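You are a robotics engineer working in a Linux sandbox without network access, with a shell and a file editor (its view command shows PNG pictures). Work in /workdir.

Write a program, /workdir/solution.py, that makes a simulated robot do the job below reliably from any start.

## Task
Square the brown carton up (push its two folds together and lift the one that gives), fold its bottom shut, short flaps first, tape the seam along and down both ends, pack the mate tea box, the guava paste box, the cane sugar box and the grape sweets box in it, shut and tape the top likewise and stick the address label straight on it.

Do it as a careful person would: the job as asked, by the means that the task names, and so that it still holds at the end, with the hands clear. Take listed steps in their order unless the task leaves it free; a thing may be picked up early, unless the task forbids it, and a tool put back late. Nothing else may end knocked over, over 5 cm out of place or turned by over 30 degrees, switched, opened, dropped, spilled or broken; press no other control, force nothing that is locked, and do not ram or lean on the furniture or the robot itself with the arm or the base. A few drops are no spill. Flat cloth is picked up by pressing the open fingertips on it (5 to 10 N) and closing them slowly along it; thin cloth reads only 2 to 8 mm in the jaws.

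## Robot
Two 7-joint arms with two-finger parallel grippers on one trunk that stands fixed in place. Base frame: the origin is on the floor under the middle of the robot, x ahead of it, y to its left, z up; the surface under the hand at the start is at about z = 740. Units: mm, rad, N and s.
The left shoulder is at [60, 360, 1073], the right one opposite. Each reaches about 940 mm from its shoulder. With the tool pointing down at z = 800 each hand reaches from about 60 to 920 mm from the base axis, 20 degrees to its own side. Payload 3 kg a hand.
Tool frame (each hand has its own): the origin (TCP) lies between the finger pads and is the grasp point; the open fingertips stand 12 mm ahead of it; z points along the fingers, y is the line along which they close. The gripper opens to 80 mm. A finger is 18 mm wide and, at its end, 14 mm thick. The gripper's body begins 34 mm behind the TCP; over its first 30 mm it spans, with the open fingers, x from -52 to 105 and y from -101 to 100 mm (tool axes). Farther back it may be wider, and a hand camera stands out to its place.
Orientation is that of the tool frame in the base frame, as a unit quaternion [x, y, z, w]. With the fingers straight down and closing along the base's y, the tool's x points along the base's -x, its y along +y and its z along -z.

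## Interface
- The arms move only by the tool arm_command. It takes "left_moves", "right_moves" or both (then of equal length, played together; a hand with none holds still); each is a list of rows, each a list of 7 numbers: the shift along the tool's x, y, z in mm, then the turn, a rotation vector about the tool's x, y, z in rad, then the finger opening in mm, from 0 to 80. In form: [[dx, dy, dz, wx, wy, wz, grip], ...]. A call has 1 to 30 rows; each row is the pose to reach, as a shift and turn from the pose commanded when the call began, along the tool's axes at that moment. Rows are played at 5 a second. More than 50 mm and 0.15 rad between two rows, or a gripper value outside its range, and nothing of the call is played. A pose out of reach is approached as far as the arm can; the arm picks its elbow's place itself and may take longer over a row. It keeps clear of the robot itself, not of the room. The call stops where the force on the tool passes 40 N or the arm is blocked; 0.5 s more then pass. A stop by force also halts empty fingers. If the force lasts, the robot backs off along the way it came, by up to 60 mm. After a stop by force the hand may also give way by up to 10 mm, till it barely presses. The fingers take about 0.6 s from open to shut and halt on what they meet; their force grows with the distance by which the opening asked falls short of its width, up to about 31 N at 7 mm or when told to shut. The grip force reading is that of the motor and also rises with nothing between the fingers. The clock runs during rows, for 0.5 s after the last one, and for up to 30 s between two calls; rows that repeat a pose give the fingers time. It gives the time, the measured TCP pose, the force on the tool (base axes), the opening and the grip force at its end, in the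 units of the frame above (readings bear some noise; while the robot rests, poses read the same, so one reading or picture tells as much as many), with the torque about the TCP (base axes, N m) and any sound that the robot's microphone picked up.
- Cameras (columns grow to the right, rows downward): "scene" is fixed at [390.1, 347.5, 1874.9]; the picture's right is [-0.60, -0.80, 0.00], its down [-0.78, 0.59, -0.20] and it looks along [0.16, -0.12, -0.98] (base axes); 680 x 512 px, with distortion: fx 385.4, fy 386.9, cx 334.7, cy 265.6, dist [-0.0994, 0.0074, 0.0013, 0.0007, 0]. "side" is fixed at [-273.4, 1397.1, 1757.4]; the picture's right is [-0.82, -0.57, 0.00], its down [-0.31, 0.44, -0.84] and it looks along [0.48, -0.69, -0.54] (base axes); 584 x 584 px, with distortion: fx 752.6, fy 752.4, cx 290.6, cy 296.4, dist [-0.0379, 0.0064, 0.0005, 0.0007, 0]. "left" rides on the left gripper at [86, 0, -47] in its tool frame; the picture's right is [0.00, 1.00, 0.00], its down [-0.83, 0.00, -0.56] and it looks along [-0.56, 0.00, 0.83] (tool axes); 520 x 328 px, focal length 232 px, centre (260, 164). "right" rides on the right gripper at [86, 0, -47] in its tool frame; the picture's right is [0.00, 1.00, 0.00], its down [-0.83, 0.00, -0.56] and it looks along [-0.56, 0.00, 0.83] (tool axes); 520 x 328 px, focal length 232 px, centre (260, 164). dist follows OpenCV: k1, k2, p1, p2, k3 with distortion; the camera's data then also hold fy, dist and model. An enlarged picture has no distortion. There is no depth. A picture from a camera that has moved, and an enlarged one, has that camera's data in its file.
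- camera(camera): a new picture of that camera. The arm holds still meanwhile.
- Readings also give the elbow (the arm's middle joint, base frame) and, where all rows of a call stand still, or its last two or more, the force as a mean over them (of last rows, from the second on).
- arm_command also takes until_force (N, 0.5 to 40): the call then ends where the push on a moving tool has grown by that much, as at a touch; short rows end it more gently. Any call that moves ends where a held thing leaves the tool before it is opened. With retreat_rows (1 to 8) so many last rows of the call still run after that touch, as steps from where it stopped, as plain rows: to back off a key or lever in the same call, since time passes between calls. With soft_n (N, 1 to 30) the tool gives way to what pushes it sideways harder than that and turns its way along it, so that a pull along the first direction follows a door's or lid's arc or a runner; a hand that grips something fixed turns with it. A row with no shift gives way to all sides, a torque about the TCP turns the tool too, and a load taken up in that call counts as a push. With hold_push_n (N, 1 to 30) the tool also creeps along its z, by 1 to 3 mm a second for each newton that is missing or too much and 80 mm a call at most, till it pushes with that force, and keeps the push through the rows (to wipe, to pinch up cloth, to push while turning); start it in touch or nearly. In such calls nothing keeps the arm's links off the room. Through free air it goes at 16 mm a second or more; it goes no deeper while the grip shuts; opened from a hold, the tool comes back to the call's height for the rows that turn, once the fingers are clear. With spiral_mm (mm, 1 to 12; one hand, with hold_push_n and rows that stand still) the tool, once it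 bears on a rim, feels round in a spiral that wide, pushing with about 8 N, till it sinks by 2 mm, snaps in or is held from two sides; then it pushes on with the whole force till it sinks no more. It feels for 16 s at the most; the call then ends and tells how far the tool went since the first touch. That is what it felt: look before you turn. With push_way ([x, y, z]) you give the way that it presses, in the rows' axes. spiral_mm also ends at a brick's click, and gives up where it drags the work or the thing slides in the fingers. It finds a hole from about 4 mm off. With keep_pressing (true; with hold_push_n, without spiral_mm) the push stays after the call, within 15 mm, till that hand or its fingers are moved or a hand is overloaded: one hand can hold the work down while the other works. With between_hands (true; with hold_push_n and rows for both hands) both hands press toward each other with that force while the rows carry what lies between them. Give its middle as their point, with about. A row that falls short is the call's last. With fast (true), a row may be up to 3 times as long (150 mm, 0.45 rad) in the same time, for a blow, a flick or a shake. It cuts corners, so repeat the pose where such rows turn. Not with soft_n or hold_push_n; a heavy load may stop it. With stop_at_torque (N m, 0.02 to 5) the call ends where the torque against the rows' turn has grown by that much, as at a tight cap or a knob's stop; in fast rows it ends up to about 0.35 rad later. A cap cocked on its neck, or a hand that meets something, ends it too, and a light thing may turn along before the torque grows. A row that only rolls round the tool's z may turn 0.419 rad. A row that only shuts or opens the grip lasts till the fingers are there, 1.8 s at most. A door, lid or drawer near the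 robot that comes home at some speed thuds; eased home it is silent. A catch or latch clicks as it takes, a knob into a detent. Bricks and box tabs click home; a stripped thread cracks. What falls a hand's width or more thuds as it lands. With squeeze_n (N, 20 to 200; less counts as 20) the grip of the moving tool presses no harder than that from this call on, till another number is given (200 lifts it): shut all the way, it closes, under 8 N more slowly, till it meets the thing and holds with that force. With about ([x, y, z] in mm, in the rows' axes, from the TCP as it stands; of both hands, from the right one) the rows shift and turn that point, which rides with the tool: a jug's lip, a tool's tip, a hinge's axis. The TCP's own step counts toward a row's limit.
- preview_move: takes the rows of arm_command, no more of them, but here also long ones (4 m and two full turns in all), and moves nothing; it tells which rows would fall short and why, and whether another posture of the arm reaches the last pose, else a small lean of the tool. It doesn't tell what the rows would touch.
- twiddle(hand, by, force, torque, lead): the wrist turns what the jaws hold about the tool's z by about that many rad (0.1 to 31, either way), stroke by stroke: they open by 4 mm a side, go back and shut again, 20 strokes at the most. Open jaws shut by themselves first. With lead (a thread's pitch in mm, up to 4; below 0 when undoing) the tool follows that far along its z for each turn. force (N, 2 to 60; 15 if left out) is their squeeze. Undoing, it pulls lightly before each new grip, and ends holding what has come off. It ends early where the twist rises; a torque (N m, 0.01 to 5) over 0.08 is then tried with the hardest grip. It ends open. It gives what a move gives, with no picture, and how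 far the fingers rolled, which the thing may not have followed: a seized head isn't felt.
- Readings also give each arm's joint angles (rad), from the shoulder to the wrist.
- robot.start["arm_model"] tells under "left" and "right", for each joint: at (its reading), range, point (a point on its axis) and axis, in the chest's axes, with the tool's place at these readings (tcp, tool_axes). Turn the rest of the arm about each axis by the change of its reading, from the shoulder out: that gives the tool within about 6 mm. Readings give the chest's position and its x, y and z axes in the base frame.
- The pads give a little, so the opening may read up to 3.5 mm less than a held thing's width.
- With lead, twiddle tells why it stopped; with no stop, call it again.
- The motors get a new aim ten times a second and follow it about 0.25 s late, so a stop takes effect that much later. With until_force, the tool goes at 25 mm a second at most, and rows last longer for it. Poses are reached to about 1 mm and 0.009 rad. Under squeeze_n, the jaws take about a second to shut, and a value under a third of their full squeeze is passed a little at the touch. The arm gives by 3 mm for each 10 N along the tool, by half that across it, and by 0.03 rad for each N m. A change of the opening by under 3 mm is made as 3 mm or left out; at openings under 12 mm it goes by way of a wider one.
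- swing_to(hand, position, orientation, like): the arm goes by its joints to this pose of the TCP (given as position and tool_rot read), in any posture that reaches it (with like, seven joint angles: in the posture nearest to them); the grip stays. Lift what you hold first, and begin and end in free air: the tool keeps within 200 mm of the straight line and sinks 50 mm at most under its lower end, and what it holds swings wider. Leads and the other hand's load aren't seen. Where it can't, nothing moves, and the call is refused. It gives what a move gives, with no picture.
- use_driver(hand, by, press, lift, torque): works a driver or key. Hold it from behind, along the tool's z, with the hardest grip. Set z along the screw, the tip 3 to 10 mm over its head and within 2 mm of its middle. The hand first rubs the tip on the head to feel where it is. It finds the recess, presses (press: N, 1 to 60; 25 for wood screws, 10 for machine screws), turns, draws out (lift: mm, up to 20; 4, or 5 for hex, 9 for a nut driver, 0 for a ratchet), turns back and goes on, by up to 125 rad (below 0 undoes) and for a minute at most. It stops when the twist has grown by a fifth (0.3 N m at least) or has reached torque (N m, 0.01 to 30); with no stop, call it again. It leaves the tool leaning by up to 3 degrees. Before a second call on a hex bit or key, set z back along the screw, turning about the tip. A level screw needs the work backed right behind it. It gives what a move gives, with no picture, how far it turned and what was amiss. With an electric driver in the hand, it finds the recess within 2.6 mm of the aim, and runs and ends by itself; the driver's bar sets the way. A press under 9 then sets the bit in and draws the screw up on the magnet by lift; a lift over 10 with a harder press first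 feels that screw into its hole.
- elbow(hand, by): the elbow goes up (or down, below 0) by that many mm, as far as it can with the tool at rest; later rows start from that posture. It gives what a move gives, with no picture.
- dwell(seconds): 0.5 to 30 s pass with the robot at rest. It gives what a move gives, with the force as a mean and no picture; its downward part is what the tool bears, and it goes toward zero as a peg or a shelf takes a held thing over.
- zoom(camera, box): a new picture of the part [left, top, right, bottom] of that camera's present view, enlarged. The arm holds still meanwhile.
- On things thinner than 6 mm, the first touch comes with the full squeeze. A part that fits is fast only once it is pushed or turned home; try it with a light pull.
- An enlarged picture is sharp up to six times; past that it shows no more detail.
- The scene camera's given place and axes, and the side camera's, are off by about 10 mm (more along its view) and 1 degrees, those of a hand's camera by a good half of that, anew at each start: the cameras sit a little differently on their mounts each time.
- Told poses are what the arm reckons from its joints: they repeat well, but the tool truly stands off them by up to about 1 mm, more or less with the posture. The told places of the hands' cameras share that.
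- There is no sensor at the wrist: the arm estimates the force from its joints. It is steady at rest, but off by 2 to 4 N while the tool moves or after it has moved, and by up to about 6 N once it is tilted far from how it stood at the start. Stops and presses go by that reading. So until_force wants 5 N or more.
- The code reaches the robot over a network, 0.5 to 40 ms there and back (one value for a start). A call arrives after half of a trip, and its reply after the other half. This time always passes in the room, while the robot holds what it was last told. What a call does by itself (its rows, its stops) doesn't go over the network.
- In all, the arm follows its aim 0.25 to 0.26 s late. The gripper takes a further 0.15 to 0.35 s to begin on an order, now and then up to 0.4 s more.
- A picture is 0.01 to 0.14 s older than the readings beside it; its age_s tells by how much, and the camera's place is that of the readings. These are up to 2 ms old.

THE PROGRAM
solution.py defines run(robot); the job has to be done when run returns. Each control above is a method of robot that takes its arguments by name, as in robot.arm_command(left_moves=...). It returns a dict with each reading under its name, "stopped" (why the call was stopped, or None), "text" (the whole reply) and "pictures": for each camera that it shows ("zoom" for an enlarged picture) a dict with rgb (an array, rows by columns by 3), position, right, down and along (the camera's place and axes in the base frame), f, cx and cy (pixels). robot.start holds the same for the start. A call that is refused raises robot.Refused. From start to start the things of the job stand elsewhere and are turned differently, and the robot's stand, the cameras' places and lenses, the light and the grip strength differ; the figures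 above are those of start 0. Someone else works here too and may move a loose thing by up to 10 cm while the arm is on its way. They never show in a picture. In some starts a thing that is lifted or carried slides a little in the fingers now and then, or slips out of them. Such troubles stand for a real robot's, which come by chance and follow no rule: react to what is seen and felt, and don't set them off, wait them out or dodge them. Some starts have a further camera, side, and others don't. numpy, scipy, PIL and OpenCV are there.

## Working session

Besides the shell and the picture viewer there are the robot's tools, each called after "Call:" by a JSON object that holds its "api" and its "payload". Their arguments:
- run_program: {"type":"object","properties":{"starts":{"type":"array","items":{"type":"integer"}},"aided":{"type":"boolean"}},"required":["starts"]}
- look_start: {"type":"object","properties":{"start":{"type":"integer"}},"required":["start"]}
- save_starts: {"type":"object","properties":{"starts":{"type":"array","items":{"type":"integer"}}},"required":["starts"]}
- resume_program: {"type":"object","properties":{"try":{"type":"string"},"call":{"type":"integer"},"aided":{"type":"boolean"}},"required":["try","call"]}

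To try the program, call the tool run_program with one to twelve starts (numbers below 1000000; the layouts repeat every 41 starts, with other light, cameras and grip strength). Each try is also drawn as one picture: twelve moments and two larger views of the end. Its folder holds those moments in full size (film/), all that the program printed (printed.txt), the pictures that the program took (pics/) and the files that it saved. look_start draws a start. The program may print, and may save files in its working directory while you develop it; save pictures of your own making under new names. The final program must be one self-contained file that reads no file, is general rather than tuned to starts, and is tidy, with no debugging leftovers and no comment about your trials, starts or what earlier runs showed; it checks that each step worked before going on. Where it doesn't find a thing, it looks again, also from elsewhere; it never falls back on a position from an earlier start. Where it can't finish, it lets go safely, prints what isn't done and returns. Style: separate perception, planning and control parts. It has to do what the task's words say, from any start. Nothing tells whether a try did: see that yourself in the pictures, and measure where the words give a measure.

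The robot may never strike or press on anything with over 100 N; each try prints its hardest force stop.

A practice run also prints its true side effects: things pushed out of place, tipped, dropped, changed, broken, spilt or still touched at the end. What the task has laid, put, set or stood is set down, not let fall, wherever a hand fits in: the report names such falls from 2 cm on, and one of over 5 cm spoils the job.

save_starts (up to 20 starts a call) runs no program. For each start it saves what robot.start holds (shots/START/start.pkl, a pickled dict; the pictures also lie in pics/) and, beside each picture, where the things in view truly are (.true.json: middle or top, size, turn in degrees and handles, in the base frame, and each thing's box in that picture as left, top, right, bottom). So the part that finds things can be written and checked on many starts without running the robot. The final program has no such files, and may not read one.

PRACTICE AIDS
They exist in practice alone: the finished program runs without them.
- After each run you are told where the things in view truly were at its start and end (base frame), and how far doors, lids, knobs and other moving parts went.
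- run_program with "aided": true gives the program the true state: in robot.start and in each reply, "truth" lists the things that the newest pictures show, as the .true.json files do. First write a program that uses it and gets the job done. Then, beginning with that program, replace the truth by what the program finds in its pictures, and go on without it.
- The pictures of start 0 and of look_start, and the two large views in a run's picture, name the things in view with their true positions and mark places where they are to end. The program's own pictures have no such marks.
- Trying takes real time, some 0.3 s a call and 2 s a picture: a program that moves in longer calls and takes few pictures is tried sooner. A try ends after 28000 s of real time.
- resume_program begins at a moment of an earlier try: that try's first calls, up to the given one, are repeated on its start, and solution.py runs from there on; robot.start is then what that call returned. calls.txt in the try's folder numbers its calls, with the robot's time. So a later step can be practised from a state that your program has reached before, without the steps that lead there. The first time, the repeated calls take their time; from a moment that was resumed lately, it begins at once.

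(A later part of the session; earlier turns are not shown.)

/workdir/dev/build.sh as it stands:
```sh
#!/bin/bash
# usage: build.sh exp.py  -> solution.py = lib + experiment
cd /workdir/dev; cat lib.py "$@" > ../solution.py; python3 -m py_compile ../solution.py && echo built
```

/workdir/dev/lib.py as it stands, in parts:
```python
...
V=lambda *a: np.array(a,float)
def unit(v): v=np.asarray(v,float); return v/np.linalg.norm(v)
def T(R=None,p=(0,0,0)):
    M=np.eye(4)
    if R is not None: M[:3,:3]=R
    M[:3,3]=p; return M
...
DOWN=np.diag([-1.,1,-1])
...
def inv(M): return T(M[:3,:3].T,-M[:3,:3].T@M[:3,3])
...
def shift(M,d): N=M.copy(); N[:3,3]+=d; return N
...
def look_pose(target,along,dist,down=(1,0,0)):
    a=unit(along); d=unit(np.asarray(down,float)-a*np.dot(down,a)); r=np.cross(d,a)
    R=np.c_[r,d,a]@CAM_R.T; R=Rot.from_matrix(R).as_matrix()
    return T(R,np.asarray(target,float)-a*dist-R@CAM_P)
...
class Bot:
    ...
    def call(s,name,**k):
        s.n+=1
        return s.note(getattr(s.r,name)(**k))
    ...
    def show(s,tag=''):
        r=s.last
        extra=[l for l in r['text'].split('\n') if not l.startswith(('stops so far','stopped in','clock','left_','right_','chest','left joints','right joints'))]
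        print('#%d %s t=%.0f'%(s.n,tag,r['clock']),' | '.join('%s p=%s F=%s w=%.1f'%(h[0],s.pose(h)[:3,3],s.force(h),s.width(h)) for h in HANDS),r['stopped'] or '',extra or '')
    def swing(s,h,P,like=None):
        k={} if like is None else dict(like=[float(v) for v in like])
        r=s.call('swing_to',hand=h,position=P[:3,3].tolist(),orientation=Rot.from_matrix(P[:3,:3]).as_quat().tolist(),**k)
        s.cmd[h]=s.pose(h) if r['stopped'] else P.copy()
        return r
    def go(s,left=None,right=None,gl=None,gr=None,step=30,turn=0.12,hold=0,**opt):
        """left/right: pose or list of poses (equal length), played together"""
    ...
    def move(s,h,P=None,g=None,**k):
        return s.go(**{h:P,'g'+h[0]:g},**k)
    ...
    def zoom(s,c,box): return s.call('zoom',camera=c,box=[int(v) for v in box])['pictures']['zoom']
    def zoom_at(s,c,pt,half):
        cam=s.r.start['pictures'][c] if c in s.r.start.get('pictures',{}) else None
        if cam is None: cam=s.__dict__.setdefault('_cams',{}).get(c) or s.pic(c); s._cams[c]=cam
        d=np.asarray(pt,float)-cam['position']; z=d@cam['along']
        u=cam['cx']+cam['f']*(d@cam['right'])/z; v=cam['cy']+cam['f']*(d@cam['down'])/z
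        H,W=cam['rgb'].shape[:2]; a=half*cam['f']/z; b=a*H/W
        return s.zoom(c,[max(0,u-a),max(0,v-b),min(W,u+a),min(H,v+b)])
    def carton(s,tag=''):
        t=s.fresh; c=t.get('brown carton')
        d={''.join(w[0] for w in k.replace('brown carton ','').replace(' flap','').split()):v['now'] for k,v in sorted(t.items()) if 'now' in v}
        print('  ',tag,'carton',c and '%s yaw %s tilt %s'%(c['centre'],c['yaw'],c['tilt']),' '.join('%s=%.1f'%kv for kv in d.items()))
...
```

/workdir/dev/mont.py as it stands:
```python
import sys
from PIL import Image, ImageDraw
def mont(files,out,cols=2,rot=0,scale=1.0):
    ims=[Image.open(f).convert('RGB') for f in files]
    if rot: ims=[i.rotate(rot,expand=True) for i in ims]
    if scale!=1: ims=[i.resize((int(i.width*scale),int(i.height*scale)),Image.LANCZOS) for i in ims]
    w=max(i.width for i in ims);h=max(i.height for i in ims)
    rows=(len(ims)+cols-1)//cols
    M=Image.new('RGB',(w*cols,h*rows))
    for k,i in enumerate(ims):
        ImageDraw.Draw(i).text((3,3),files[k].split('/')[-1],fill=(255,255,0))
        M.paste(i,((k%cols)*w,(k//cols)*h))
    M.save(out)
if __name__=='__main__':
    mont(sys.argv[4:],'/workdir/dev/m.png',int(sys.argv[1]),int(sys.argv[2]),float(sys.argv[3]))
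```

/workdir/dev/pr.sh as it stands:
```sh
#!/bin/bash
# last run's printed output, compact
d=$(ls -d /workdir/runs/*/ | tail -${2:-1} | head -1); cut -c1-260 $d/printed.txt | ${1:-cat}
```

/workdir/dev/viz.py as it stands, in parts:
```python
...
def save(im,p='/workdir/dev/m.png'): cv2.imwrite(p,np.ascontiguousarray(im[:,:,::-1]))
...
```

```bash
cd /workdir/dev && cat > gun.py <<'E'
ROLLER=V(235,-33,0)
def gunpose(t,roller,th):
    t=unit(t); n=V(0,0,-1); gz=np.cross(t,n); a=np.radians(th)
    gx=n*np.cos(a)+t*np.sin(a); R=np.c_[gx,np.cross(gz,gx),gz]
    return T(R,np.asarray(roller,float)-R@ROLLER)
GRASP=T(DOWN,(55,0,0))
def gunline(b,tag=''):
    g=b.truth['red tape gun']; print('   gun',tag,g['centre'],g['yaw'],g['tilt'],g['handles'],'M',b.last['right_moment'],'gf',b.last['right_grip_force'])
def takegun(b):
    g=b.truth['red tape gun']; G=T(Rz(g['yaw']),g['handles'][0]); P=G@GRASP
    b.move('right',shift(P,V(0,0,100)),g=45); b.move('right',P,hold=1); b.show()
    b.move('right',g=0,hold=3); b.show(); gunline(b)
    b.move('right',shift(P,V(0,0,40)),step=10,hold=2); b.show(); gunline(b)
    b.move('right',shift(P,V(0,0,250)),hold=2); b.show(); gunline(b)
    return P
E
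cat > e1.py <<'E'
def run(robot):
    b=Bot(robot)
    b.go(left=T(DOWN,(575,225,900)),gl=0)
    takegun(b)
    t=V(-1,0,0); Y=-20
    H=lambda x,z,th: gunpose(t,(x,Y,z),th)@GRASP
    b.swing('right',H(690,850,0),like=[-0.46,0.42,0.87,1.92,1.54,1.09,0.89]); b.call('dwell',seconds=1); b.show(); gunline(b); print(H(690,850,0)@inv(GRASP)@V(0,0,0,1))
    b.zoom_at('side',(690,Y,920),220)
    b.move('left',T(DOWN,(575,225,764)),hold=1); b.move('left',T(DOWN,(575,225,754)),hold=2,step=3); b.show()
    b.move('right',H(690,775,0),hold=2); b.show()
    for z in (770,767,764,761,758,755):
        b.move('right',H(690,z,0),hold=2); b.show(z); gunline(b)
    b.zoom_at('side',(690,Y,800),120)
    for x in (680,670,650,620,590,560):
        b.move('right',H(x,755,0),hold=2,step=10); b.show(x); gunline(b)
    b.zoom_at('side',(620,Y,800),140)
    b.move('right',H(550,775,0),hold=2,step=10); b.show(); gunline(b)
    b.move('right',H(550,800,0),hold=2,step=10); b.show(); gunline(b)
    b.move('right',H(550,830,0),hold=2,step=10); b.show(); gunline(b)
    b.zoom_at('side',(620,Y,800),140)
E
./build.sh gun.py e1.py
```

```text
built
```

Call:
{"api": "run_program", "payload": {"starts": [0], "aided": true}}

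```text
start 0: the program ran to its end; ended at 42 s after 30 calls; force stops 1, the hardest at 145 N; side effects: parcel left is still touched; parcel gun is still touched; picture: runs/013_start0/film.png
truly, at the start (base frame, mm): brown carton middle [575.0, 155.0, 742.0], turned -90.0 degrees; mate tea box middle [506.0, 385.0, 759.0], turned -136.0 degrees; brown carton inside top [520.0, 155.0, 818.0], turned -90.0 degrees; guava paste box middle [439.0, 528.0, 757.0], turned 87.0 degrees; cane sugar box middle [619.0, 355.0, 755.0], turned -63.0 degrees; grape sweets box middle [719.0, 391.0, 756.0], turned 103.0 degrees; address label middle [565.0, -370.0, 815.0], turned -90.0 degrees; brown carton back top flap middle [674.0, 5.0, 751.0], turned to 0.0 degrees (shut 90.0, open 0.0); brown carton back wall middle [575.0, 5.0, 751.0], turned to 178.0 degrees (shut 90.0, open 0.0); red tape gun middle [614.0, -218.0, 769.0], turned 5.0 degrees; brown carton back bottom flap middle [476.0, 5.0, 751.0], turned to 0.0 degrees (shut 90.0, open 0.0); brown carton front top flap middle [674.0, 155.0, 742.0], turned to 0.0 degrees (shut 90.0, open 0.0); brown carton left top flap middle [670.0, 190.0, 748.0], turned to 0.0 degrees (shut 90.0, open 0.0); brown carton left bottom flap middle [480.0, 190.0, 748.0], turned to 0.0 degrees (shut 90.0, open 0.0); table football ball middle [557.0, 554.0, 763.0], turned -176.0 degrees; brown carton left wall middle [575.0, 190.0, 748.0], turned to 2.0 degrees (shut 90.0, open 0.0)
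truly, at the end (base frame, mm): brown carton middle [576.0, 155.0, 742.0], turned -90.0 degrees; mate tea box middle [506.0, 385.0, 759.0], turned -136.0 degrees; brown carton inside top [521.0, 155.0, 818.0], turned -90.0 degrees; guava paste box middle [439.0, 528.0, 757.0], turned 87.0 degrees; cane sugar box middle [619.0, 355.0, 755.0], turned -63.0 degrees; grape sweets box middle [719.0, 391.0, 756.0], turned 103.0 degrees; address label middle [565.0, -370.0, 815.0], turned -90.0 degrees; brown carton left wall middle [576.0, 190.0, 748.0], turned to 2.0 degrees (shut 90.0, open 0.0); red tape gun middle [600.0, -8.0, 971.0], turned -109.0 degrees; brown carton left top flap middle [671.0, 189.0, 748.0], turned to 0.0 degrees (shut 90.0, open 0.0); brown carton left bottom flap middle [481.0, 190.0, 748.0], turned to 0.0 degrees (shut 90.0, open 0.0); brown carton front top flap middle [675.0, 154.0, 742.0], turned to 0.0 degrees (shut 90.0, open 0.0); brown carton front bottom flap middle [477.0, 155.0, 742.0], turned to 0.0 degrees (shut 90.0, open 0.0); brown carton back wall middle [575.0, 5.0, 751.0], turned to 178.0 degrees (shut 90.0, open 0.0); brown carton back top flap middle [674.0, 4.0, 751.0], turned to 0.5 degrees (shut 90.0, open 0.0); brown carton back bottom flap middle [476.0, 5.0, 751.0], turned to 0.0 degrees (shut 90.0, open 0.0)
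truly, parts that move: brown carton back top flap turns from 90 (shut) to 0 (open) degrees: 0 at the start, 0 to 0.6 on the way, 0.5 at the end; brown carton back wall turns from 90 (shut) to 0 (open) degrees: 178 at the start, 178 to 178 on the way, 178 at the end; brown carton back bottom flap turns from 90 (shut) to 0 (open) degrees: 0 at the start, 0 to 0 on the way, 0 at the end; brown carton front top flap turns from 90 (shut) to 0 (open) degrees: 0 at the start, 0 to 0 on the way, 0 at the end; brown carton left top flap turns from 90 (shut) to 0 (open) degrees: 0 at the start, 0 to 0 on the way, 0 at the end; brown carton left bottom flap turns from 90 (shut) to 0 (open) degrees: 0 at the start, 0 to 0 on the way, 0 at the end; brown carton left wall turns from 90 (shut) to 0 (open) degrees: 2 at the start, 2 to 2 on the way, 2 at the end; brown carton front bottom flap turns from 90 (shut) to 0 (open) degrees: 0 at the start, 0 to 0 on the way, 0 at the end
 [-0.37, 0.07, 0.49] gf 30.4
#16 761 t=27 l p=[575.6 225.3 760.4] F=[-4.7  1.6 13.6] w=0.0 | r p=[723.4 -19.9 944.3] F=[1.3 2.1 5.3] w=21.8  
   gun  [741.0, -8.0, 906.0] 23.0 90 [[723.0, -8.0, 999.0]] M [-0.44, 0.16, 0.49] gf 31.2
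#17 758 t=28 l p=[575.6 225.3 760.4] F=[-4.4  1.8 13.6] w=0.0 | r p=[723.8 -19.7 944.1] F=[1.9 2.1 9. ] w=21.8  
   gun  [741.0, -8.0, 906.0] 48.0 90 [[724.0, -8.0, 999.0]] M [-0.42, 0.24, 0.49] gf 30.9
#18 755 t=30 l p=[575.6 225.3 760.5] F=[-3.9  1.8 13.1] w=0.0 | r p=[723.9 -20.  944. ] F=[ 2.7  1.6 14.2] w=21.8  
   gun  [741.0, -8.0, 905.0] 141.0 90 [[724.0, -8.0, 999.0]] M [-0.31, 0.33, 0.56] gf 31.5
#20 680 t=31 l p=[575.8 225.2 760.4] F=[-3.7  1.7 13.1] w=0.0 | r p=[714.  -19.3 944. ] F=[ 4.9  3.1 17.9] w=21.8  
   gun  [731.0, -7.0, 906.0] 97.0 90 [[714.0, -8.0, 999.0]] M [-0.24, 0.27, 0.69] gf 30.8
#21 670 t=32 l p=[575.8 225.2 760.4] F=[-1.8  2.1 12.6] w=0.0 | r p=[703.9 -18.9 944.4] F=[ 3.5  1.6 20. ] w=21.8  
   gun  [721.0, -7.0, 906.0] 111.0 90 [[704.0, -7.0, 999.0]] M [-0.27, 0.38, 0.57] gf 31.1
#22 650 t=33 l p=[575.8 225.2 760.4] F=[-1.8  2.1 12.8] w=0.0 | r p=[684.  -18.7 944.2] F=[ 4.2  2.3 18.1] w=21.8  
   gun  [701.0, -7.0, 906.0] 125.0 90 [[684.0, -7.0, 999.0]] M [-0.07, 0.41, 0.65] gf 31.2
#23 620 t=35 l p=[575.8 225.2 760.4] F=[-1.7  2.2 12.6] w=0.0 | r p=[654.  -18.5 944.2] F=[ 3.8  0.7 19.4] w=21.8  
   gun  [671.0, -7.0, 906.0] 149.0 90 [[655.0, -7.0, 999.0]] M [-0.29, 0.64, 0.59] gf 31.5
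#24 590 t=36 l p=[575.9 225.1 760.4] F=[-1.5  1.9 12.6] w=0.0 | r p=[624.1 -18.2 944.1] F=[ 3.9  3.1 19. ] w=21.8  
   gun  [641.0, -6.0, 906.0] 157.0 90 [[625.0, -7.0, 999.0]] M [0.26, 0.61, 0.57] gf 30.8
#25 560 t=38 l p=[575.9 225.1 760.4] F=[-1.3  2.1 12.5] w=0.0 | r p=[594.5 -18.7 944.1] F=[ 3.  3. 23.] w=21.8  
   gun  [612.0, -7.0, 906.0] 170.0 90 [[595.0, -7.0, 999.0]] M [-0.02, 0.61, 0.49] gf 30.7
#27  t=39 l p=[576.  225.  760.3] F=[-2.2  2.2 13.2] w=0.0 | r p=[583.  -20.3 954.8] F=[ 1.1  2.4 -2.9] w=21.8  
   gun  [600.0, -9.0, 916.0] -113.0 90 [[583.0, -8.0, 1010.0]] M [-0.17, 0.19, 0.39] gf 30.7
#28  t=41 l p=[576.  225.  760.3] F=[-2.2  2.  13.3] w=0.0 | r p=[582.3 -20.1 979.6] F=[ 2.1  3.1 -3.2] w=21.8  
   gun  [600.0, -9.0, 941.0] -111.0 90 [[583.0, -8.0, 1035.0]] M [-0.34, 0.13, 0.61] gf 30.7
#29  t=42 l p=[576.  225.  760.3] F=[-2.3  1.9 13.2] w=0.0 | r p=[ 582.5  -20.1 1009.8] F=[ 0.9  3.5 -4.7] w=21.8  
   gun  [600.0, -8.0, 971.0] -109.0 90 [[583.0, -8.0, 1065.0]] M [-0.14, 0.26, 0.44] gf 30.7
```

```bash
cd /workdir; dev/pr.sh | head -22; python3 dev/mont.py 2 0 1 runs/013_start0/pics/*zoom.png
```

```text
#3  t=7 l p=[575.1 226.3 900.3] F=[-0.9  0.2 -0.8] w=0.0 | r p=[ 576.8 -238.2  781. ] F=[ 0.4 -1.1 -2.2] w=45.0 stopped in row 5 (right hand): the force on the tool passed its limit at 145 N (the readings are from after the stop); the commanded pose is now the
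#4  t=9 l p=[575.  226.1 900.4] F=[-1.   0.4 -0.7] w=0.0 | r p=[ 576.8 -238.5  781. ] F=[ 0.1 -1.7 -1.9] w=21.8  
   gun  [614.0, -218.0, 769.0] 5.0 0 [[522.0, -243.0, 769.0]] M [0.14, 0.28, 0.35] gf 31.5
#5  t=10 l p=[575.1 226.1 900.3] F=[-1.2  0.3 -0.8] w=0.0 | r p=[ 577.4 -238.3  809.5] F=[ 0.9 -1.2 -8.9] w=21.8  
   gun  [614.0, -218.0, 797.0] 5.0 0 [[522.0, -243.0, 798.0]] M [0.1, 0.37, -0.03] gf 30.9
#6  t=12 l p=[575.1 226.1 900.3] F=[-0.8  0.3 -0.5] w=0.0 | r p=[ 577.2 -238.  1019.4] F=[ 0.4  1.2 -5.5] w=21.8  
   gun  [614.0, -218.0, 1007.0] 5.0 0 [[522.0, -243.0, 1008.0]] M [-0.21, 0.25, 0.15] gf 31.1
#8  t=17 l p=[575.1 226.1 900.3] F=[-0.9  0.3 -0.3] w=0.0 | r p=[ 722.8  -20.  1029.7] F=[ 1.9  3.7 -4.8] w=21.8  
   gun  [741.0, -8.0, 991.0] 25.0 90 [[723.0, -9.0, 1085.0]] M [-0.23, 0.24, 0.6] gf 31.4
[ 723.  -20. 1085.    1.]
#11  t=21 l p=[575.1 225.4 760.4] F=[-6.1  2.  14.2] w=0.0 | r p=[ 722.7  -20.4 1030. ] F=[ 0.2  1.4 -4. ] w=21.8  
#12  t=23 l p=[575.3 225.4 760.4] F=[-5.9  2.  14.3] w=0.0 | r p=[722.4 -19.7 955. ] F=[ 1.   2.4 -2. ] w=21.8  
#13 770 t=24 l p=[575.4 225.4 760.4] F=[-5.4  1.8 14. ] w=0.0 | r p=[722.5 -20.  949.7] F=[ 1.6  2.2 -3. ] w=21.8  
   gun  [740.0, -8.0, 911.0] 22.0 90 [[722.0, -8.0, 1005.0]] M [-0.32, 0.16, 0.73] gf 31.2
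#14 767 t=25 l p=[575.5 225.3 760.4] F=[-5.5  1.9 14. ] w=0.0 | r p=[722.4 -20.  947.3] F=[ 0.9  2.  -1.6] w=21.8  
   gun  [740.0, -8.0, 909.0] 22.0 90 [[722.0, -8.0, 1002.0]] M [-0.47, 0.11, 0.65] gf 31.4
#15 764 t=26 l p=[575.5 225.3 760.4] F=[-4.9  1.6 13.9] w=0.0 | r p=[723.3 -20.  944.4] F=[ 0.5  2.4 -2.5] w=21.8  
   gun  [741.0, -8.0, 906.0] 22.0 90 [[723.0, -8.0, 999.0]] M [-0.37, 0.07, 0.49] gf 30.4
#16 761 t=27 l p=[575.6 225.3 760.4] F=[-4.7  1.6 13.6] w=0.0 | r p=[723.4 -19.9 944.3] F=[1.3 2.1 5.3] w=21.8  
   gun  [741.0, -8.0, 906.0] 23.0 90 [[723.0, -8.0, 999.0]] M [-0.44, 0.16, 0.49] gf 31.2
#17 758 t=28 l p=[575.6 225.3 760.4] F=[-4.4  1.8 13.6] w=0.0 | r p=[723.8 -19.7 944.1] F=[1.9 2.1 9. ] w=21.8  
   gun  [741.0, -8.0, 906.0] 48.0 90 [[724.0, -8.0, 999.0]] M [-0.42, 0.24, 0.49] gf 30.9
```

View /workdir/dev/m.png

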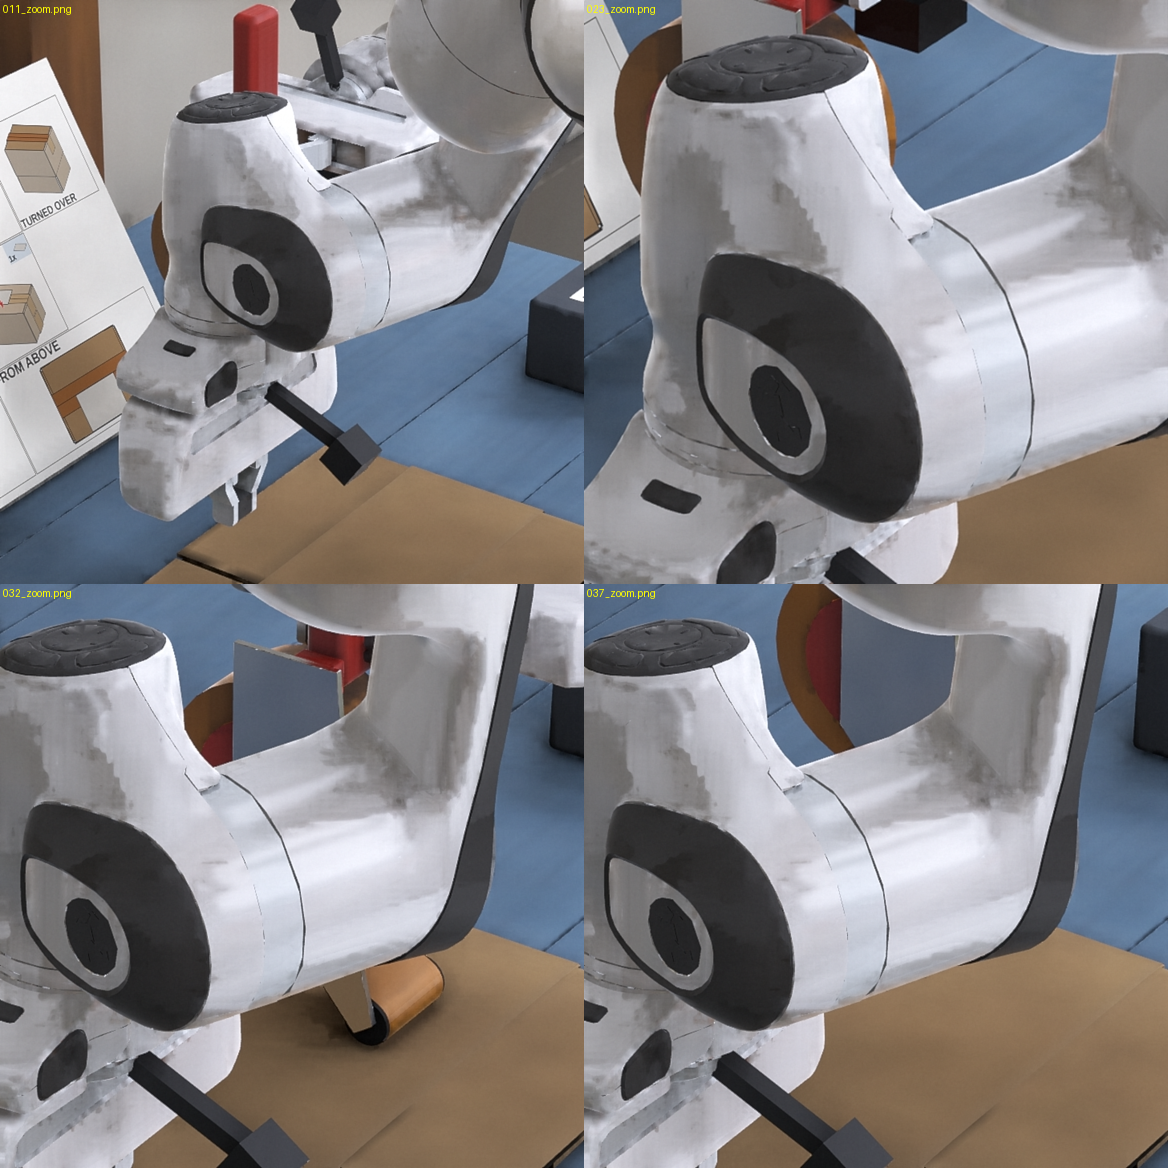

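```bash
cd /workdir; python3 -c "
from PIL import Image
i=Image.open('runs/013_start0/film.png'); i.crop((0,600,1280,1000)).save('dev/m.png')"
```

```text
(no output)
```

View /workdir/dev/m.png

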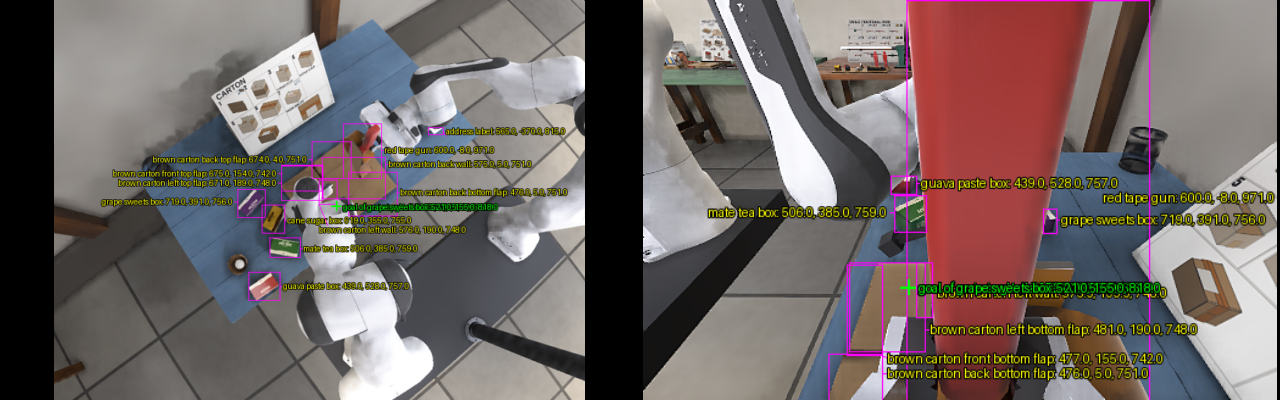

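```bash
cd /workdir/dev && sed -i 's/GRASP=T(DOWN,(55,0,0))/GRASP=T(DOWN,(55,0,13))/' gun.py && cat > e1.py <<'E'
def run(robot):
    b=Bot(robot)
    b.swing('left',look_pose((600,-10,770),(0.1,-1,-.55),380,down=(0,0,1)))
    takegun(b)
    t=V(-1,0,0); Y=-10
    H=lambda x,z,th: gunpose(t,(x,Y,z),th)@GRASP
    b.swing('right',H(690,850,0),like=[-0.46,0.42,0.87,1.92,1.54,1.09,0.89])
    for th,x0,x1 in ((-45,625,530),(-70,625,530),(25,625,530),(-30,530,625)):
        b.move('right',H(x0,800,th)); b.move('right',H(x0,770,th),step=10,hold=1)
        b.move('right',H(x0,758,th),step=3,hold=2); b.show(th); gunline(b)
        b.move('right',H((x0+x1)/2,758,th),step=8,hold=0); b.show(); b.carton()
        b.move('right',H(x1,758,th),step=8,hold=0); b.show()
        b.move('right',H(x1,790,th),step=8,hold=2); b.show(); b.carton()
        b.zoom('left',[130,82,390,246])
E
./build.sh gun.py e1.py
```

```text
built
```

Call:
{"api": "run_program", "payload": {"starts": [0], "aided": true}}

```text
start 0: the program ran to its end; ended at 58 s after 35 calls; force stops 0; side effects: parcel gun is still touched; picture: runs/014_start0/film.png
truly, at the start (base frame, mm): brown carton middle [575.0, 155.0, 742.0], turned -90.0 degrees; mate tea box middle [506.0, 385.0, 759.0], turned -136.0 degrees; brown carton inside top [520.0, 155.0, 818.0], turned -90.0 degrees; guava paste box middle [439.0, 528.0, 757.0], turned 87.0 degrees; cane sugar box middle [619.0, 355.0, 755.0], turned -63.0 degrees; grape sweets box middle [719.0, 391.0, 756.0], turned 103.0 degrees; address label middle [565.0, -370.0, 815.0], turned -90.0 degrees; brown carton back top flap middle [674.0, 5.0, 751.0], turned to 0.0 degrees (shut 90.0, open 0.0); brown carton back wall middle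 [575.0, 5.0, 751.0], turned to 178.0 degrees (shut 90.0, open 0.0); red tape gun middle [614.0, -218.0, 769.0], turned 5.0 degrees; brown carton back bottom flap middle [476.0, 5.0, 751.0], turned to 0.0 degrees (shut 90.0, open 0.0); brown carton front top flap middle [674.0, 155.0, 742.0], turned to 0.0 degrees (shut 90.0, open 0.0); brown carton left top flap middle [670.0, 190.0, 748.0], turned to 0.0 degrees (shut 90.0, open 0.0); brown carton left bottom flap middle [480.0, 190.0, 748.0], turned to 0.0 degrees (shut 90.0, open 0.0); table football ball middle [557.0, 554.0, 763.0], turned -176.0 degrees; brown carton left wall middle [575.0, 190.0, 748.0], turned to 2.0 degrees (shut 90.0, open 0.0)
truly, at the end (base frame, mm): brown carton middle [575.0, 155.0, 742.0], turned -90.0 degrees; mate tea box middle [506.0, 385.0, 759.0], turned -136.0 degrees; brown carton inside top [520.0, 155.0, 818.0], turned -90.0 degrees; guava paste box middle [439.0, 528.0, 757.0], turned 87.0 degrees; cane sugar box middle [619.0, 355.0, 755.0], turned -63.0 degrees; grape sweets box middle [719.0, 391.0, 756.0], turned 103.0 degrees; address label middle [565.0, -370.0, 815.0], turned -90.0 degrees; red tape gun middle [597.0, -10.0, 939.0], turned 3.0 degrees; brown carton left wall middle [575.0, 190.0, 748.0], turned to 2.0 degrees (shut 90.0, open 0.0); brown carton back wall middle [575.0, 5.0, 751.0], turned to 178.0 degrees (shut 90.0, open 0.0); brown carton left top flap middle [670.0, 190.0, 748.0], turned to 0.0 degrees (shut 90.0, open 0.0); brown carton left bottom flap middle [480.0, 190.0, 748.0], turned to 0.0 degrees (shut 90.0, open 0.0); brown carton back bottom flap middle [476.0, 5.0, 751.0], turned to 0.0 degrees (shut 90.0, open 0.0); brown carton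 back top flap middle [674.0, 5.0, 751.0], turned to 0.4 degrees (shut 90.0, open 0.0); brown carton front top flap middle [674.0, 155.0, 742.0], turned to 0.0 degrees (shut 90.0, open 0.0); brown carton front bottom flap middle [476.0, 155.0, 742.0], turned to 0.0 degrees (shut 90.0, open 0.0)
truly, parts that move: brown carton back top flap turns from 90 (shut) to 0 (open) degrees: 0 at the start, 0 to 0.4 on the way, 0.4 at the end; brown carton back wall turns from 90 (shut) to 0 (open) degrees: 178 at the start, 178 to 178 on the way, 178 at the end; brown carton back bottom flap turns from 90 (shut) to 0 (open) degrees: 0 at the start, 0 to 0 on the way, 0 at the end; brown carton front top flap turns from 90 (shut) to 0 (open) degrees: 0 at the start, 0 to 0 on the way, 0 at the end; brown carton left top flap turns from 90 (shut) to 0 (open) degrees: 0 at the start, 0 to 0 on the way, 0 at the end; brown carton left bottom flap turns from 90 (shut) to 0 (open) degrees: 0 at the start, 0 to 0 on the way, 0 at the end; brown carton left wall turns from 90 (shut) to 0 (open) degrees: 2 at the start, 2 to 2 on the way, 2 at the end; brown carton front bottom flap turns from 90 (shut) to 0 (open) degrees: 0 at the start, 0 to 0 on the way, 0 at the end
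 t=26 l p=[576.6 224.3 949.9] F=[-1.   0.3 -2.9] w=80.0 | r p=[425.7 -23.1 939.9] F=[ 1.2  2.9 -4.2] w=21.8  
    carton [575.0, 155.0, 742.0] yaw -90.0 tilt 0 bb=0.0 bt=0.0 bw=178.0 fb=0.0 ft=0.0 lb=0.0 lt=0.0 lw=2.0
#17 -70 t=30 l p=[576.5 224.3 950. ] F=[-0.9 -0.2 -2.7] w=80.0 | r p=[467.1 -23.1 851.5] F=[0.5 2.3 3.2] w=21.8  
   gun  [509.0, -11.0, 856.0] 0.0 90 [[415.0, -10.0, 869.0]] M [-0.43, -0.59, 0.46] gf 30.9
#18  t=32 l p=[576.5 224.2 949.9] F=[-1.  -0.2 -2.9] w=80.0 | r p=[419.6 -23.4 850.7] F=[1.9 3.6 3.2] w=21.8  
    carton [575.0, 155.0, 746.0] yaw -90.0 tilt 2 bb=0.0 bt=0.0 bw=178.0 fb=0.0 ft=-0.0 lb=0.0 lt=0.0 lw=2.0
#19  t=34 l p=[576.5 224.3 950. ] F=[-0.9 -0.3 -2.6] w=80.0 | r p=[372.3 -23.6 850.7] F=[1.7 1.1 3.4] w=21.8  
#20  t=36 l p=[576.6 224.3 949.9] F=[-1.2 -0.3 -2.8] w=80.0 | r p=[371.9 -23.3 882.2] F=[-0.5  2.1 -4.8] w=21.8  
    carton [575.0, 155.0, 742.0] yaw -90.0 tilt 0 bb=0.0 bt=0.0 bw=178.0 fb=0.0 ft=-0.0 lb=0.0 lt=0.0 lw=2.0
#24 25 t=42 l p=[576.5 224.3 950. ] F=[ 0.  -0.3 -2.8] w=80.0 | r p=[732.2 -23.9 909.3] F=[1.6 2.  4.4] w=21.8  
   gun  [732.0, -11.0, 869.0] 177.0 91 [[757.0, -13.0, 961.0]] M [-0.37, 0.41, 0.6] gf 30.9
#25  t=44 l p=[576.5 224.2 950. ] F=[ 0.1 -0.2 -2.8] w=80.0 | r p=[684.5 -23.1 908.8] F=[3.4 1.  4.7] w=21.8  
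    carton [575.0, 155.0, 746.0] yaw -90.0 tilt 2 bb=0.0 bt=0.4 bw=178.0 fb=-0.0 ft=0.0 lb=0.0 lt=0.0 lw=2.0
#26  t=46 l p=[576.6 224.2 949.9] F=[ 0.4 -0.2 -2.7] w=80.0 | r p=[636.6 -23.1 909. ] F=[3.2 1.  4.6] w=21.8  
#27  t=48 l p=[576.6 224.3 949.9] F=[ 0.2 -0.1 -2.7] w=80.0 | r p=[636.6 -22.9 938.9] F=[ 1.3  2.7 -4. ] w=21.8  
    carton [575.0, 155.0, 742.0] yaw -90.0 tilt 0 bb=0.0 bt=0.4 bw=178.0 fb=-0.0 ft=0.0 lb=0.0 lt=0.0 lw=2.0
#31 -30 t=53 l p=[576.4 224.3 950. ] F=[ 0.5 -0.2 -2.2] w=80.0 | r p=[468.7 -22.4 932. ] F=[0.1 1.6 7.2] w=21.8  
   gun  [502.0, -9.0, 910.0] 3.0 92 [[439.0, -12.0, 982.0]] M [-0.34, -0.17, 0.68] gf 31.1
#32  t=54 l p=[576.4 224.2 950. ] F=[ 0.5 -0.3 -2.4] w=80.0 | r p=[516.6 -22.2 931.8] F=[-1.   0.2  7.7] w=21.8  
    carton [575.0, 155.0, 746.0] yaw -90.0 tilt 2 bb=0.0 bt=0.4 bw=178.0 fb=0.0 ft=0.0 lb=0.0 lt=0.0 lw=2.0
#33  t=56 l p=[576.4 224.3 950. ] F=[ 0.5 -0.3 -2.5] w=80.0 | r p=[563.7 -22.6 931.9] F=[-1.3  1.2  5.3] w=21.8  
#34  t=58 l p=[576.6 224.3 949.9] F=[ 0.7 -0.2 -2.5] w=80.0 | r p=[563.7 -23.3 961.8] F=[ 0.4  2.2 -3.7] w=21.8  
    carton [575.0, 155.0, 742.0] yaw -90.0 tilt 0 bb=0.0 bt=0.4 bw=178.0 fb=0.0 ft=0.0 lb=0.0 lt=0.0 lw=2.0
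```

```bash
cd /workdir; python3 dev/mont.py 2 180 1 runs/014_start0/pics/*zoom.png
```

```text
(no output)
```

View /workdir/dev/m.png

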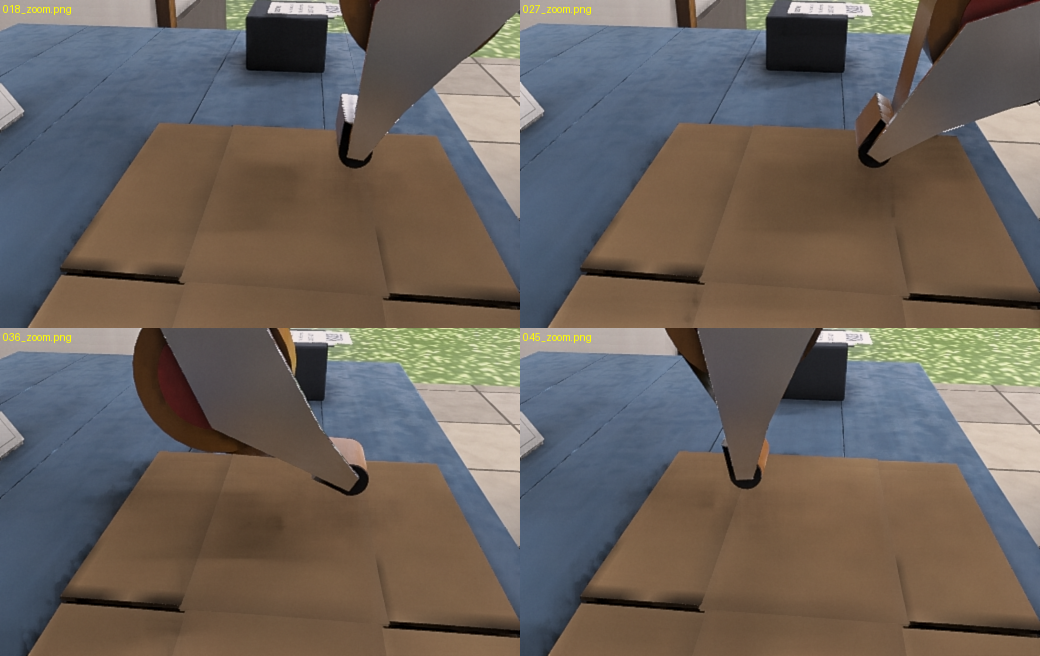

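```bash
cd /workdir/dev && cat > e1.py <<'E'
def run(robot):
    b=Bot(robot)
    b.swing('left',look_pose((570,190,770),(0.1,-1,-.6),330,down=(0,0,1)))
    takegun(b)
    t=V(-1,0,0); Y=190
    H=lambda x,z,th: gunpose(t,(x,Y,z),th)@GRASP
    b.swing('right',H(620,850,-30),like=[-0.46,0.42,0.87,1.92,1.54,1.09,0.89])
    for th,x0,x1 in ((-40,600,500),):
        b.move('right',H(x0,800,th)); b.move('right',H(x0,768,th),step=10,hold=1)
        b.move('right',H(x0,755,th),step=3,hold=2); b.show(th); gunline(b)
        for x in (580,560,540,520,500,480):
            b.move('right',H(x,755,th),step=8,hold=0); b.show(x); b.carton()
            if x in (540,480): b.zoom('left',[130,82,390,246])
        b.move('right',H(480,790,th),step=8,hold=2); b.show(); b.carton()
        b.zoom('left',[130,82,390,246])
E
./build.sh gun.py e1.py
```

```text
built
```

Call:
{"api": "run_program", "payload": {"starts": [0], "aided": true}}

```text
start 0: the program ran to its end; ended at 29 s after 20 calls; force stops 0; side effects: none; picture: runs/015_start0/film.png
truly, at the start (base frame, mm): brown carton middle [575.0, 155.0, 742.0], turned -90.0 degrees; mate tea box middle [506.0, 385.0, 759.0], turned -136.0 degrees; brown carton inside top [520.0, 155.0, 818.0], turned -90.0 degrees; guava paste box middle [439.0, 528.0, 757.0], turned 87.0 degrees; cane sugar box middle [619.0, 355.0, 755.0], turned -63.0 degrees; grape sweets box middle [719.0, 391.0, 756.0], turned 103.0 degrees; address label middle [565.0, -370.0, 815.0], turned -90.0 degrees; brown carton back top flap middle [674.0, 5.0, 751.0], turned to 0.0 degrees (shut 90.0, open 0.0); brown carton back wall middle [575.0, 5.0, 751.0], turned to 178.0 degrees (shut 90.0, open 0.0); red tape gun middle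 [614.0, -218.0, 769.0], turned 5.0 degrees; brown carton back bottom flap middle [476.0, 5.0, 751.0], turned to 0.0 degrees (shut 90.0, open 0.0); brown carton front top flap middle [674.0, 155.0, 742.0], turned to 0.0 degrees (shut 90.0, open 0.0); brown carton left top flap middle [670.0, 190.0, 748.0], turned to 0.0 degrees (shut 90.0, open 0.0); brown carton left bottom flap middle [480.0, 190.0, 748.0], turned to 0.0 degrees (shut 90.0, open 0.0); table football ball middle [557.0, 554.0, 763.0], turned -176.0 degrees; brown carton left wall middle [575.0, 190.0, 748.0], turned to 2.0 degrees (shut 90.0, open 0.0)
truly, at the end (base frame, mm): brown carton middle [575.0, 155.0, 742.0], turned -90.0 degrees; mate tea box middle [506.0, 385.0, 759.0], turned -136.0 degrees; brown carton inside top [520.0, 155.0, 818.0], turned -90.0 degrees; guava paste box middle [439.0, 528.0, 757.0], turned 87.0 degrees; cane sugar box middle [619.0, 355.0, 755.0], turned -63.0 degrees; grape sweets box middle [719.0, 391.0, 756.0], turned 103.0 degrees; address label middle [565.0, -370.0, 815.0], turned -90.0 degrees; brown carton left bottom flap middle [480.0, 190.0, 748.0], turned to 0.0 degrees (shut 90.0, open 0.0); brown carton front bottom flap middle [476.0, 155.0, 742.0], turned to 0.0 degrees (shut 90.0, open 0.0); table football ball middle [557.0, 554.0, 763.0], turned -176.0 degrees; small wooden dish middle [560.0, 560.0, 754.0], turned -90.0 degrees; brown carton left wall middle [575.0, 190.0, 748.0], turned to 2.0 degrees (shut 90.0, open 0.0); brown carton back bottom flap middle [476.0, 5.0, 751.0], turned to 0.0 degrees (shut 90.0, open 0.0); brown carton left top flap middle [670.0, 190.0, 748.0], turned to 0.0 degrees (shut 90.0, open 0.0); brown carton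 front top flap middle [674.0, 155.0, 742.0], turned to 0.0 degrees (shut 90.0, open 0.0); brown carton back wall middle [575.0, 5.0, 751.0], turned to 178.0 degrees (shut 90.0, open 0.0)
truly, parts that move: brown carton back top flap turns from 90 (shut) to 0 (open) degrees: 0 at the start, 0 to 0 on the way, 0 at the end; brown carton back wall turns from 90 (shut) to 0 (open) degrees: 178 at the start, 178 to 178 on the way, 178 at the end; brown carton back bottom flap turns from 90 (shut) to 0 (open) degrees: 0 at the start, 0 to 0 on the way, 0 at the end; brown carton front top flap turns from 90 (shut) to 0 (open) degrees: 0 at the start, 0 to 0 on the way, 0 at the end; brown carton left top flap turns from 90 (shut) to 0 (open) degrees: 0 at the start, 0 to 0 on the way, 0 at the end; brown carton left bottom flap turns from 90 (shut) to 0 (open) degrees: 0 at the start, 0 to 0 on the way, 0 at the end; brown carton left wall turns from 90 (shut) to 0 (open) degrees: 2 at the start, 2 to 2 on the way, 2 at the end; brown carton front bottom flap turns from 90 (shut) to 0 (open) degrees: 0 at the start, 0 to 0 on the way, 0 at the end
  0.3 -2.1] w=80.0 | r p=[ 576.3 -237.8  781.5] F=[ 2.5  0.4 -1.2] w=45.0  
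#4  t=9 l p=[551.7 374.7 932.8] F=[-1.3  0.2 -2.2] w=80.0 | r p=[ 576.9 -238.2  781.3] F=[ 1.2 -1.8 -1.5] w=21.8  
   gun  [614.0, -218.0, 769.0] 5.0 0 [[522.0, -243.0, 769.0]] M [0.21, 0.24, 0.25] gf 31.5
#5  t=10 l p=[551.6 374.8 932.8] F=[-1.2  0.2 -2.2] w=80.0 | r p=[ 577.1 -238.   818.5] F=[ 2.  -0.3 -2.1] w=0.0 stopped in row 4 (right hand): the held thing left the tool; the commanded pose is now the measured one 
   gun  [613.0, -218.0, 769.0] 5.0 0 [[521.0, -243.0, 769.0]] M [0.08, 0.22, 0.02] gf 24.2
#6  t=13 l p=[551.6 374.8 932.8] F=[-0.8  0.5 -2.2] w=80.0 | r p=[ 576.9 -238.1 1031.6] F=[ 0.2  0.4 -2.3] w=0.0  
   gun  [613.0, -218.0, 769.0] 5.0 0 [[521.0, -243.0, 769.0]] M [0.0, -0.06, 0.13] gf 24.2
#10 -40 t=21 l p=[551.7 374.8 932.8] F=[-0.6  0.8 -3.2] w=80.0 | r p=[509.8 176.9 913.8] F=[1.  2.5 2.7] w=0.0  
   gun  [613.0, -218.0, 769.0] 5.0 0 [[521.0, -243.0, 769.0]] M [-0.43, 0.11, 0.57] gf 24.2
#11 580 t=22 l p=[551.7 374.8 932.8] F=[-0.5  0.7 -3. ] w=80.0 | r p=[489.8 176.8 914.2] F=[0.6 3.  0.7] w=0.0  
    carton [575.0, 155.0, 742.0] yaw -90.0 tilt 0 bb=0.0 bw=178.0 fb=0.0 ft=0.0 lb=0.0 lt=0.0 lw=2.0
#12 560 t=23 l p=[551.7 374.8 932.7] F=[-0.6  0.6 -3.2] w=80.0 | r p=[469.4 176.5 913.7] F=[2.2 2.9 0.5] w=0.0  
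    carton [575.0, 155.0, 742.0] yaw -90.0 tilt 0 bb=0.0 bw=178.0 fb=0.0 ft=0.0 lb=0.0 lt=0.0 lw=2.0
#13 540 t=24 l p=[551.7 374.8 932.7] F=[-0.6  0.8 -3.2] w=80.0 | r p=[449.6 176.7 913.9] F=[2.4 2.2 1.4] w=0.0  
    carton [575.0, 155.0, 742.0] yaw -90.0 tilt 0 bb=0.0 bw=178.0 fb=0.0 ft=0.0 lb=0.0 lt=0.0 lw=2.0
#15 520 t=25 l p=[551.7 374.8 932.7] F=[-0.5  0.9 -3.1] w=80.0 | r p=[429.7 176.8 914.7] F=[1.1 2.3 1.2] w=0.0  
    carton [575.0, 155.0, 742.0] yaw -90.0 tilt 0 bb=0.0 bw=178.0 fb=0.0 ft=0.0 lb=0.0 lt=0.0 lw=2.0
#16 500 t=26 l p=[551.7 374.8 932.7] F=[-0.5  1.  -3.1] w=80.0 | r p=[409.9 176.7 913.9] F=[0.2 2.5 1.1] w=0.0  
    carton [575.0, 155.0, 742.0] yaw -90.0 tilt 0 bb=0.0 bw=178.0 fb=0.0 ft=0.0 lb=0.0 lt=0.0 lw=2.0
#17 480 t=27 l p=[551.7 374.8 932.7] F=[-0.7  0.8 -2.8] w=80.0 | r p=[389.1 177.2 914.2] F=[1.8 2.1 0.6] w=0.0  
    carton [575.0, 155.0, 742.0] yaw -90.0 tilt 0 bb=0.0 bw=178.0 fb=0.0 ft=0.0 lb=0.0 lt=0.0 lw=2.0
#19  t=29 l p=[551.7 374.7 932.8] F=[-0.6  0.8 -2.8] w=80.0 | r p=[388.9 176.7 949.2] F=[ 0.5  0.6 -0.7] w=0.0  
    carton [575.0, 155.0, 742.0] yaw -90.0 tilt 0 bb=0.0 bw=178.0 fb=0.0 ft=0.0 lb=0.0 lt=0.0 lw=2.0
```

```bash
cd /workdir; python3 dev/mont.py 3 180 1 runs/015_start0/pics/*zoom.png
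```

```text
(no output)
```

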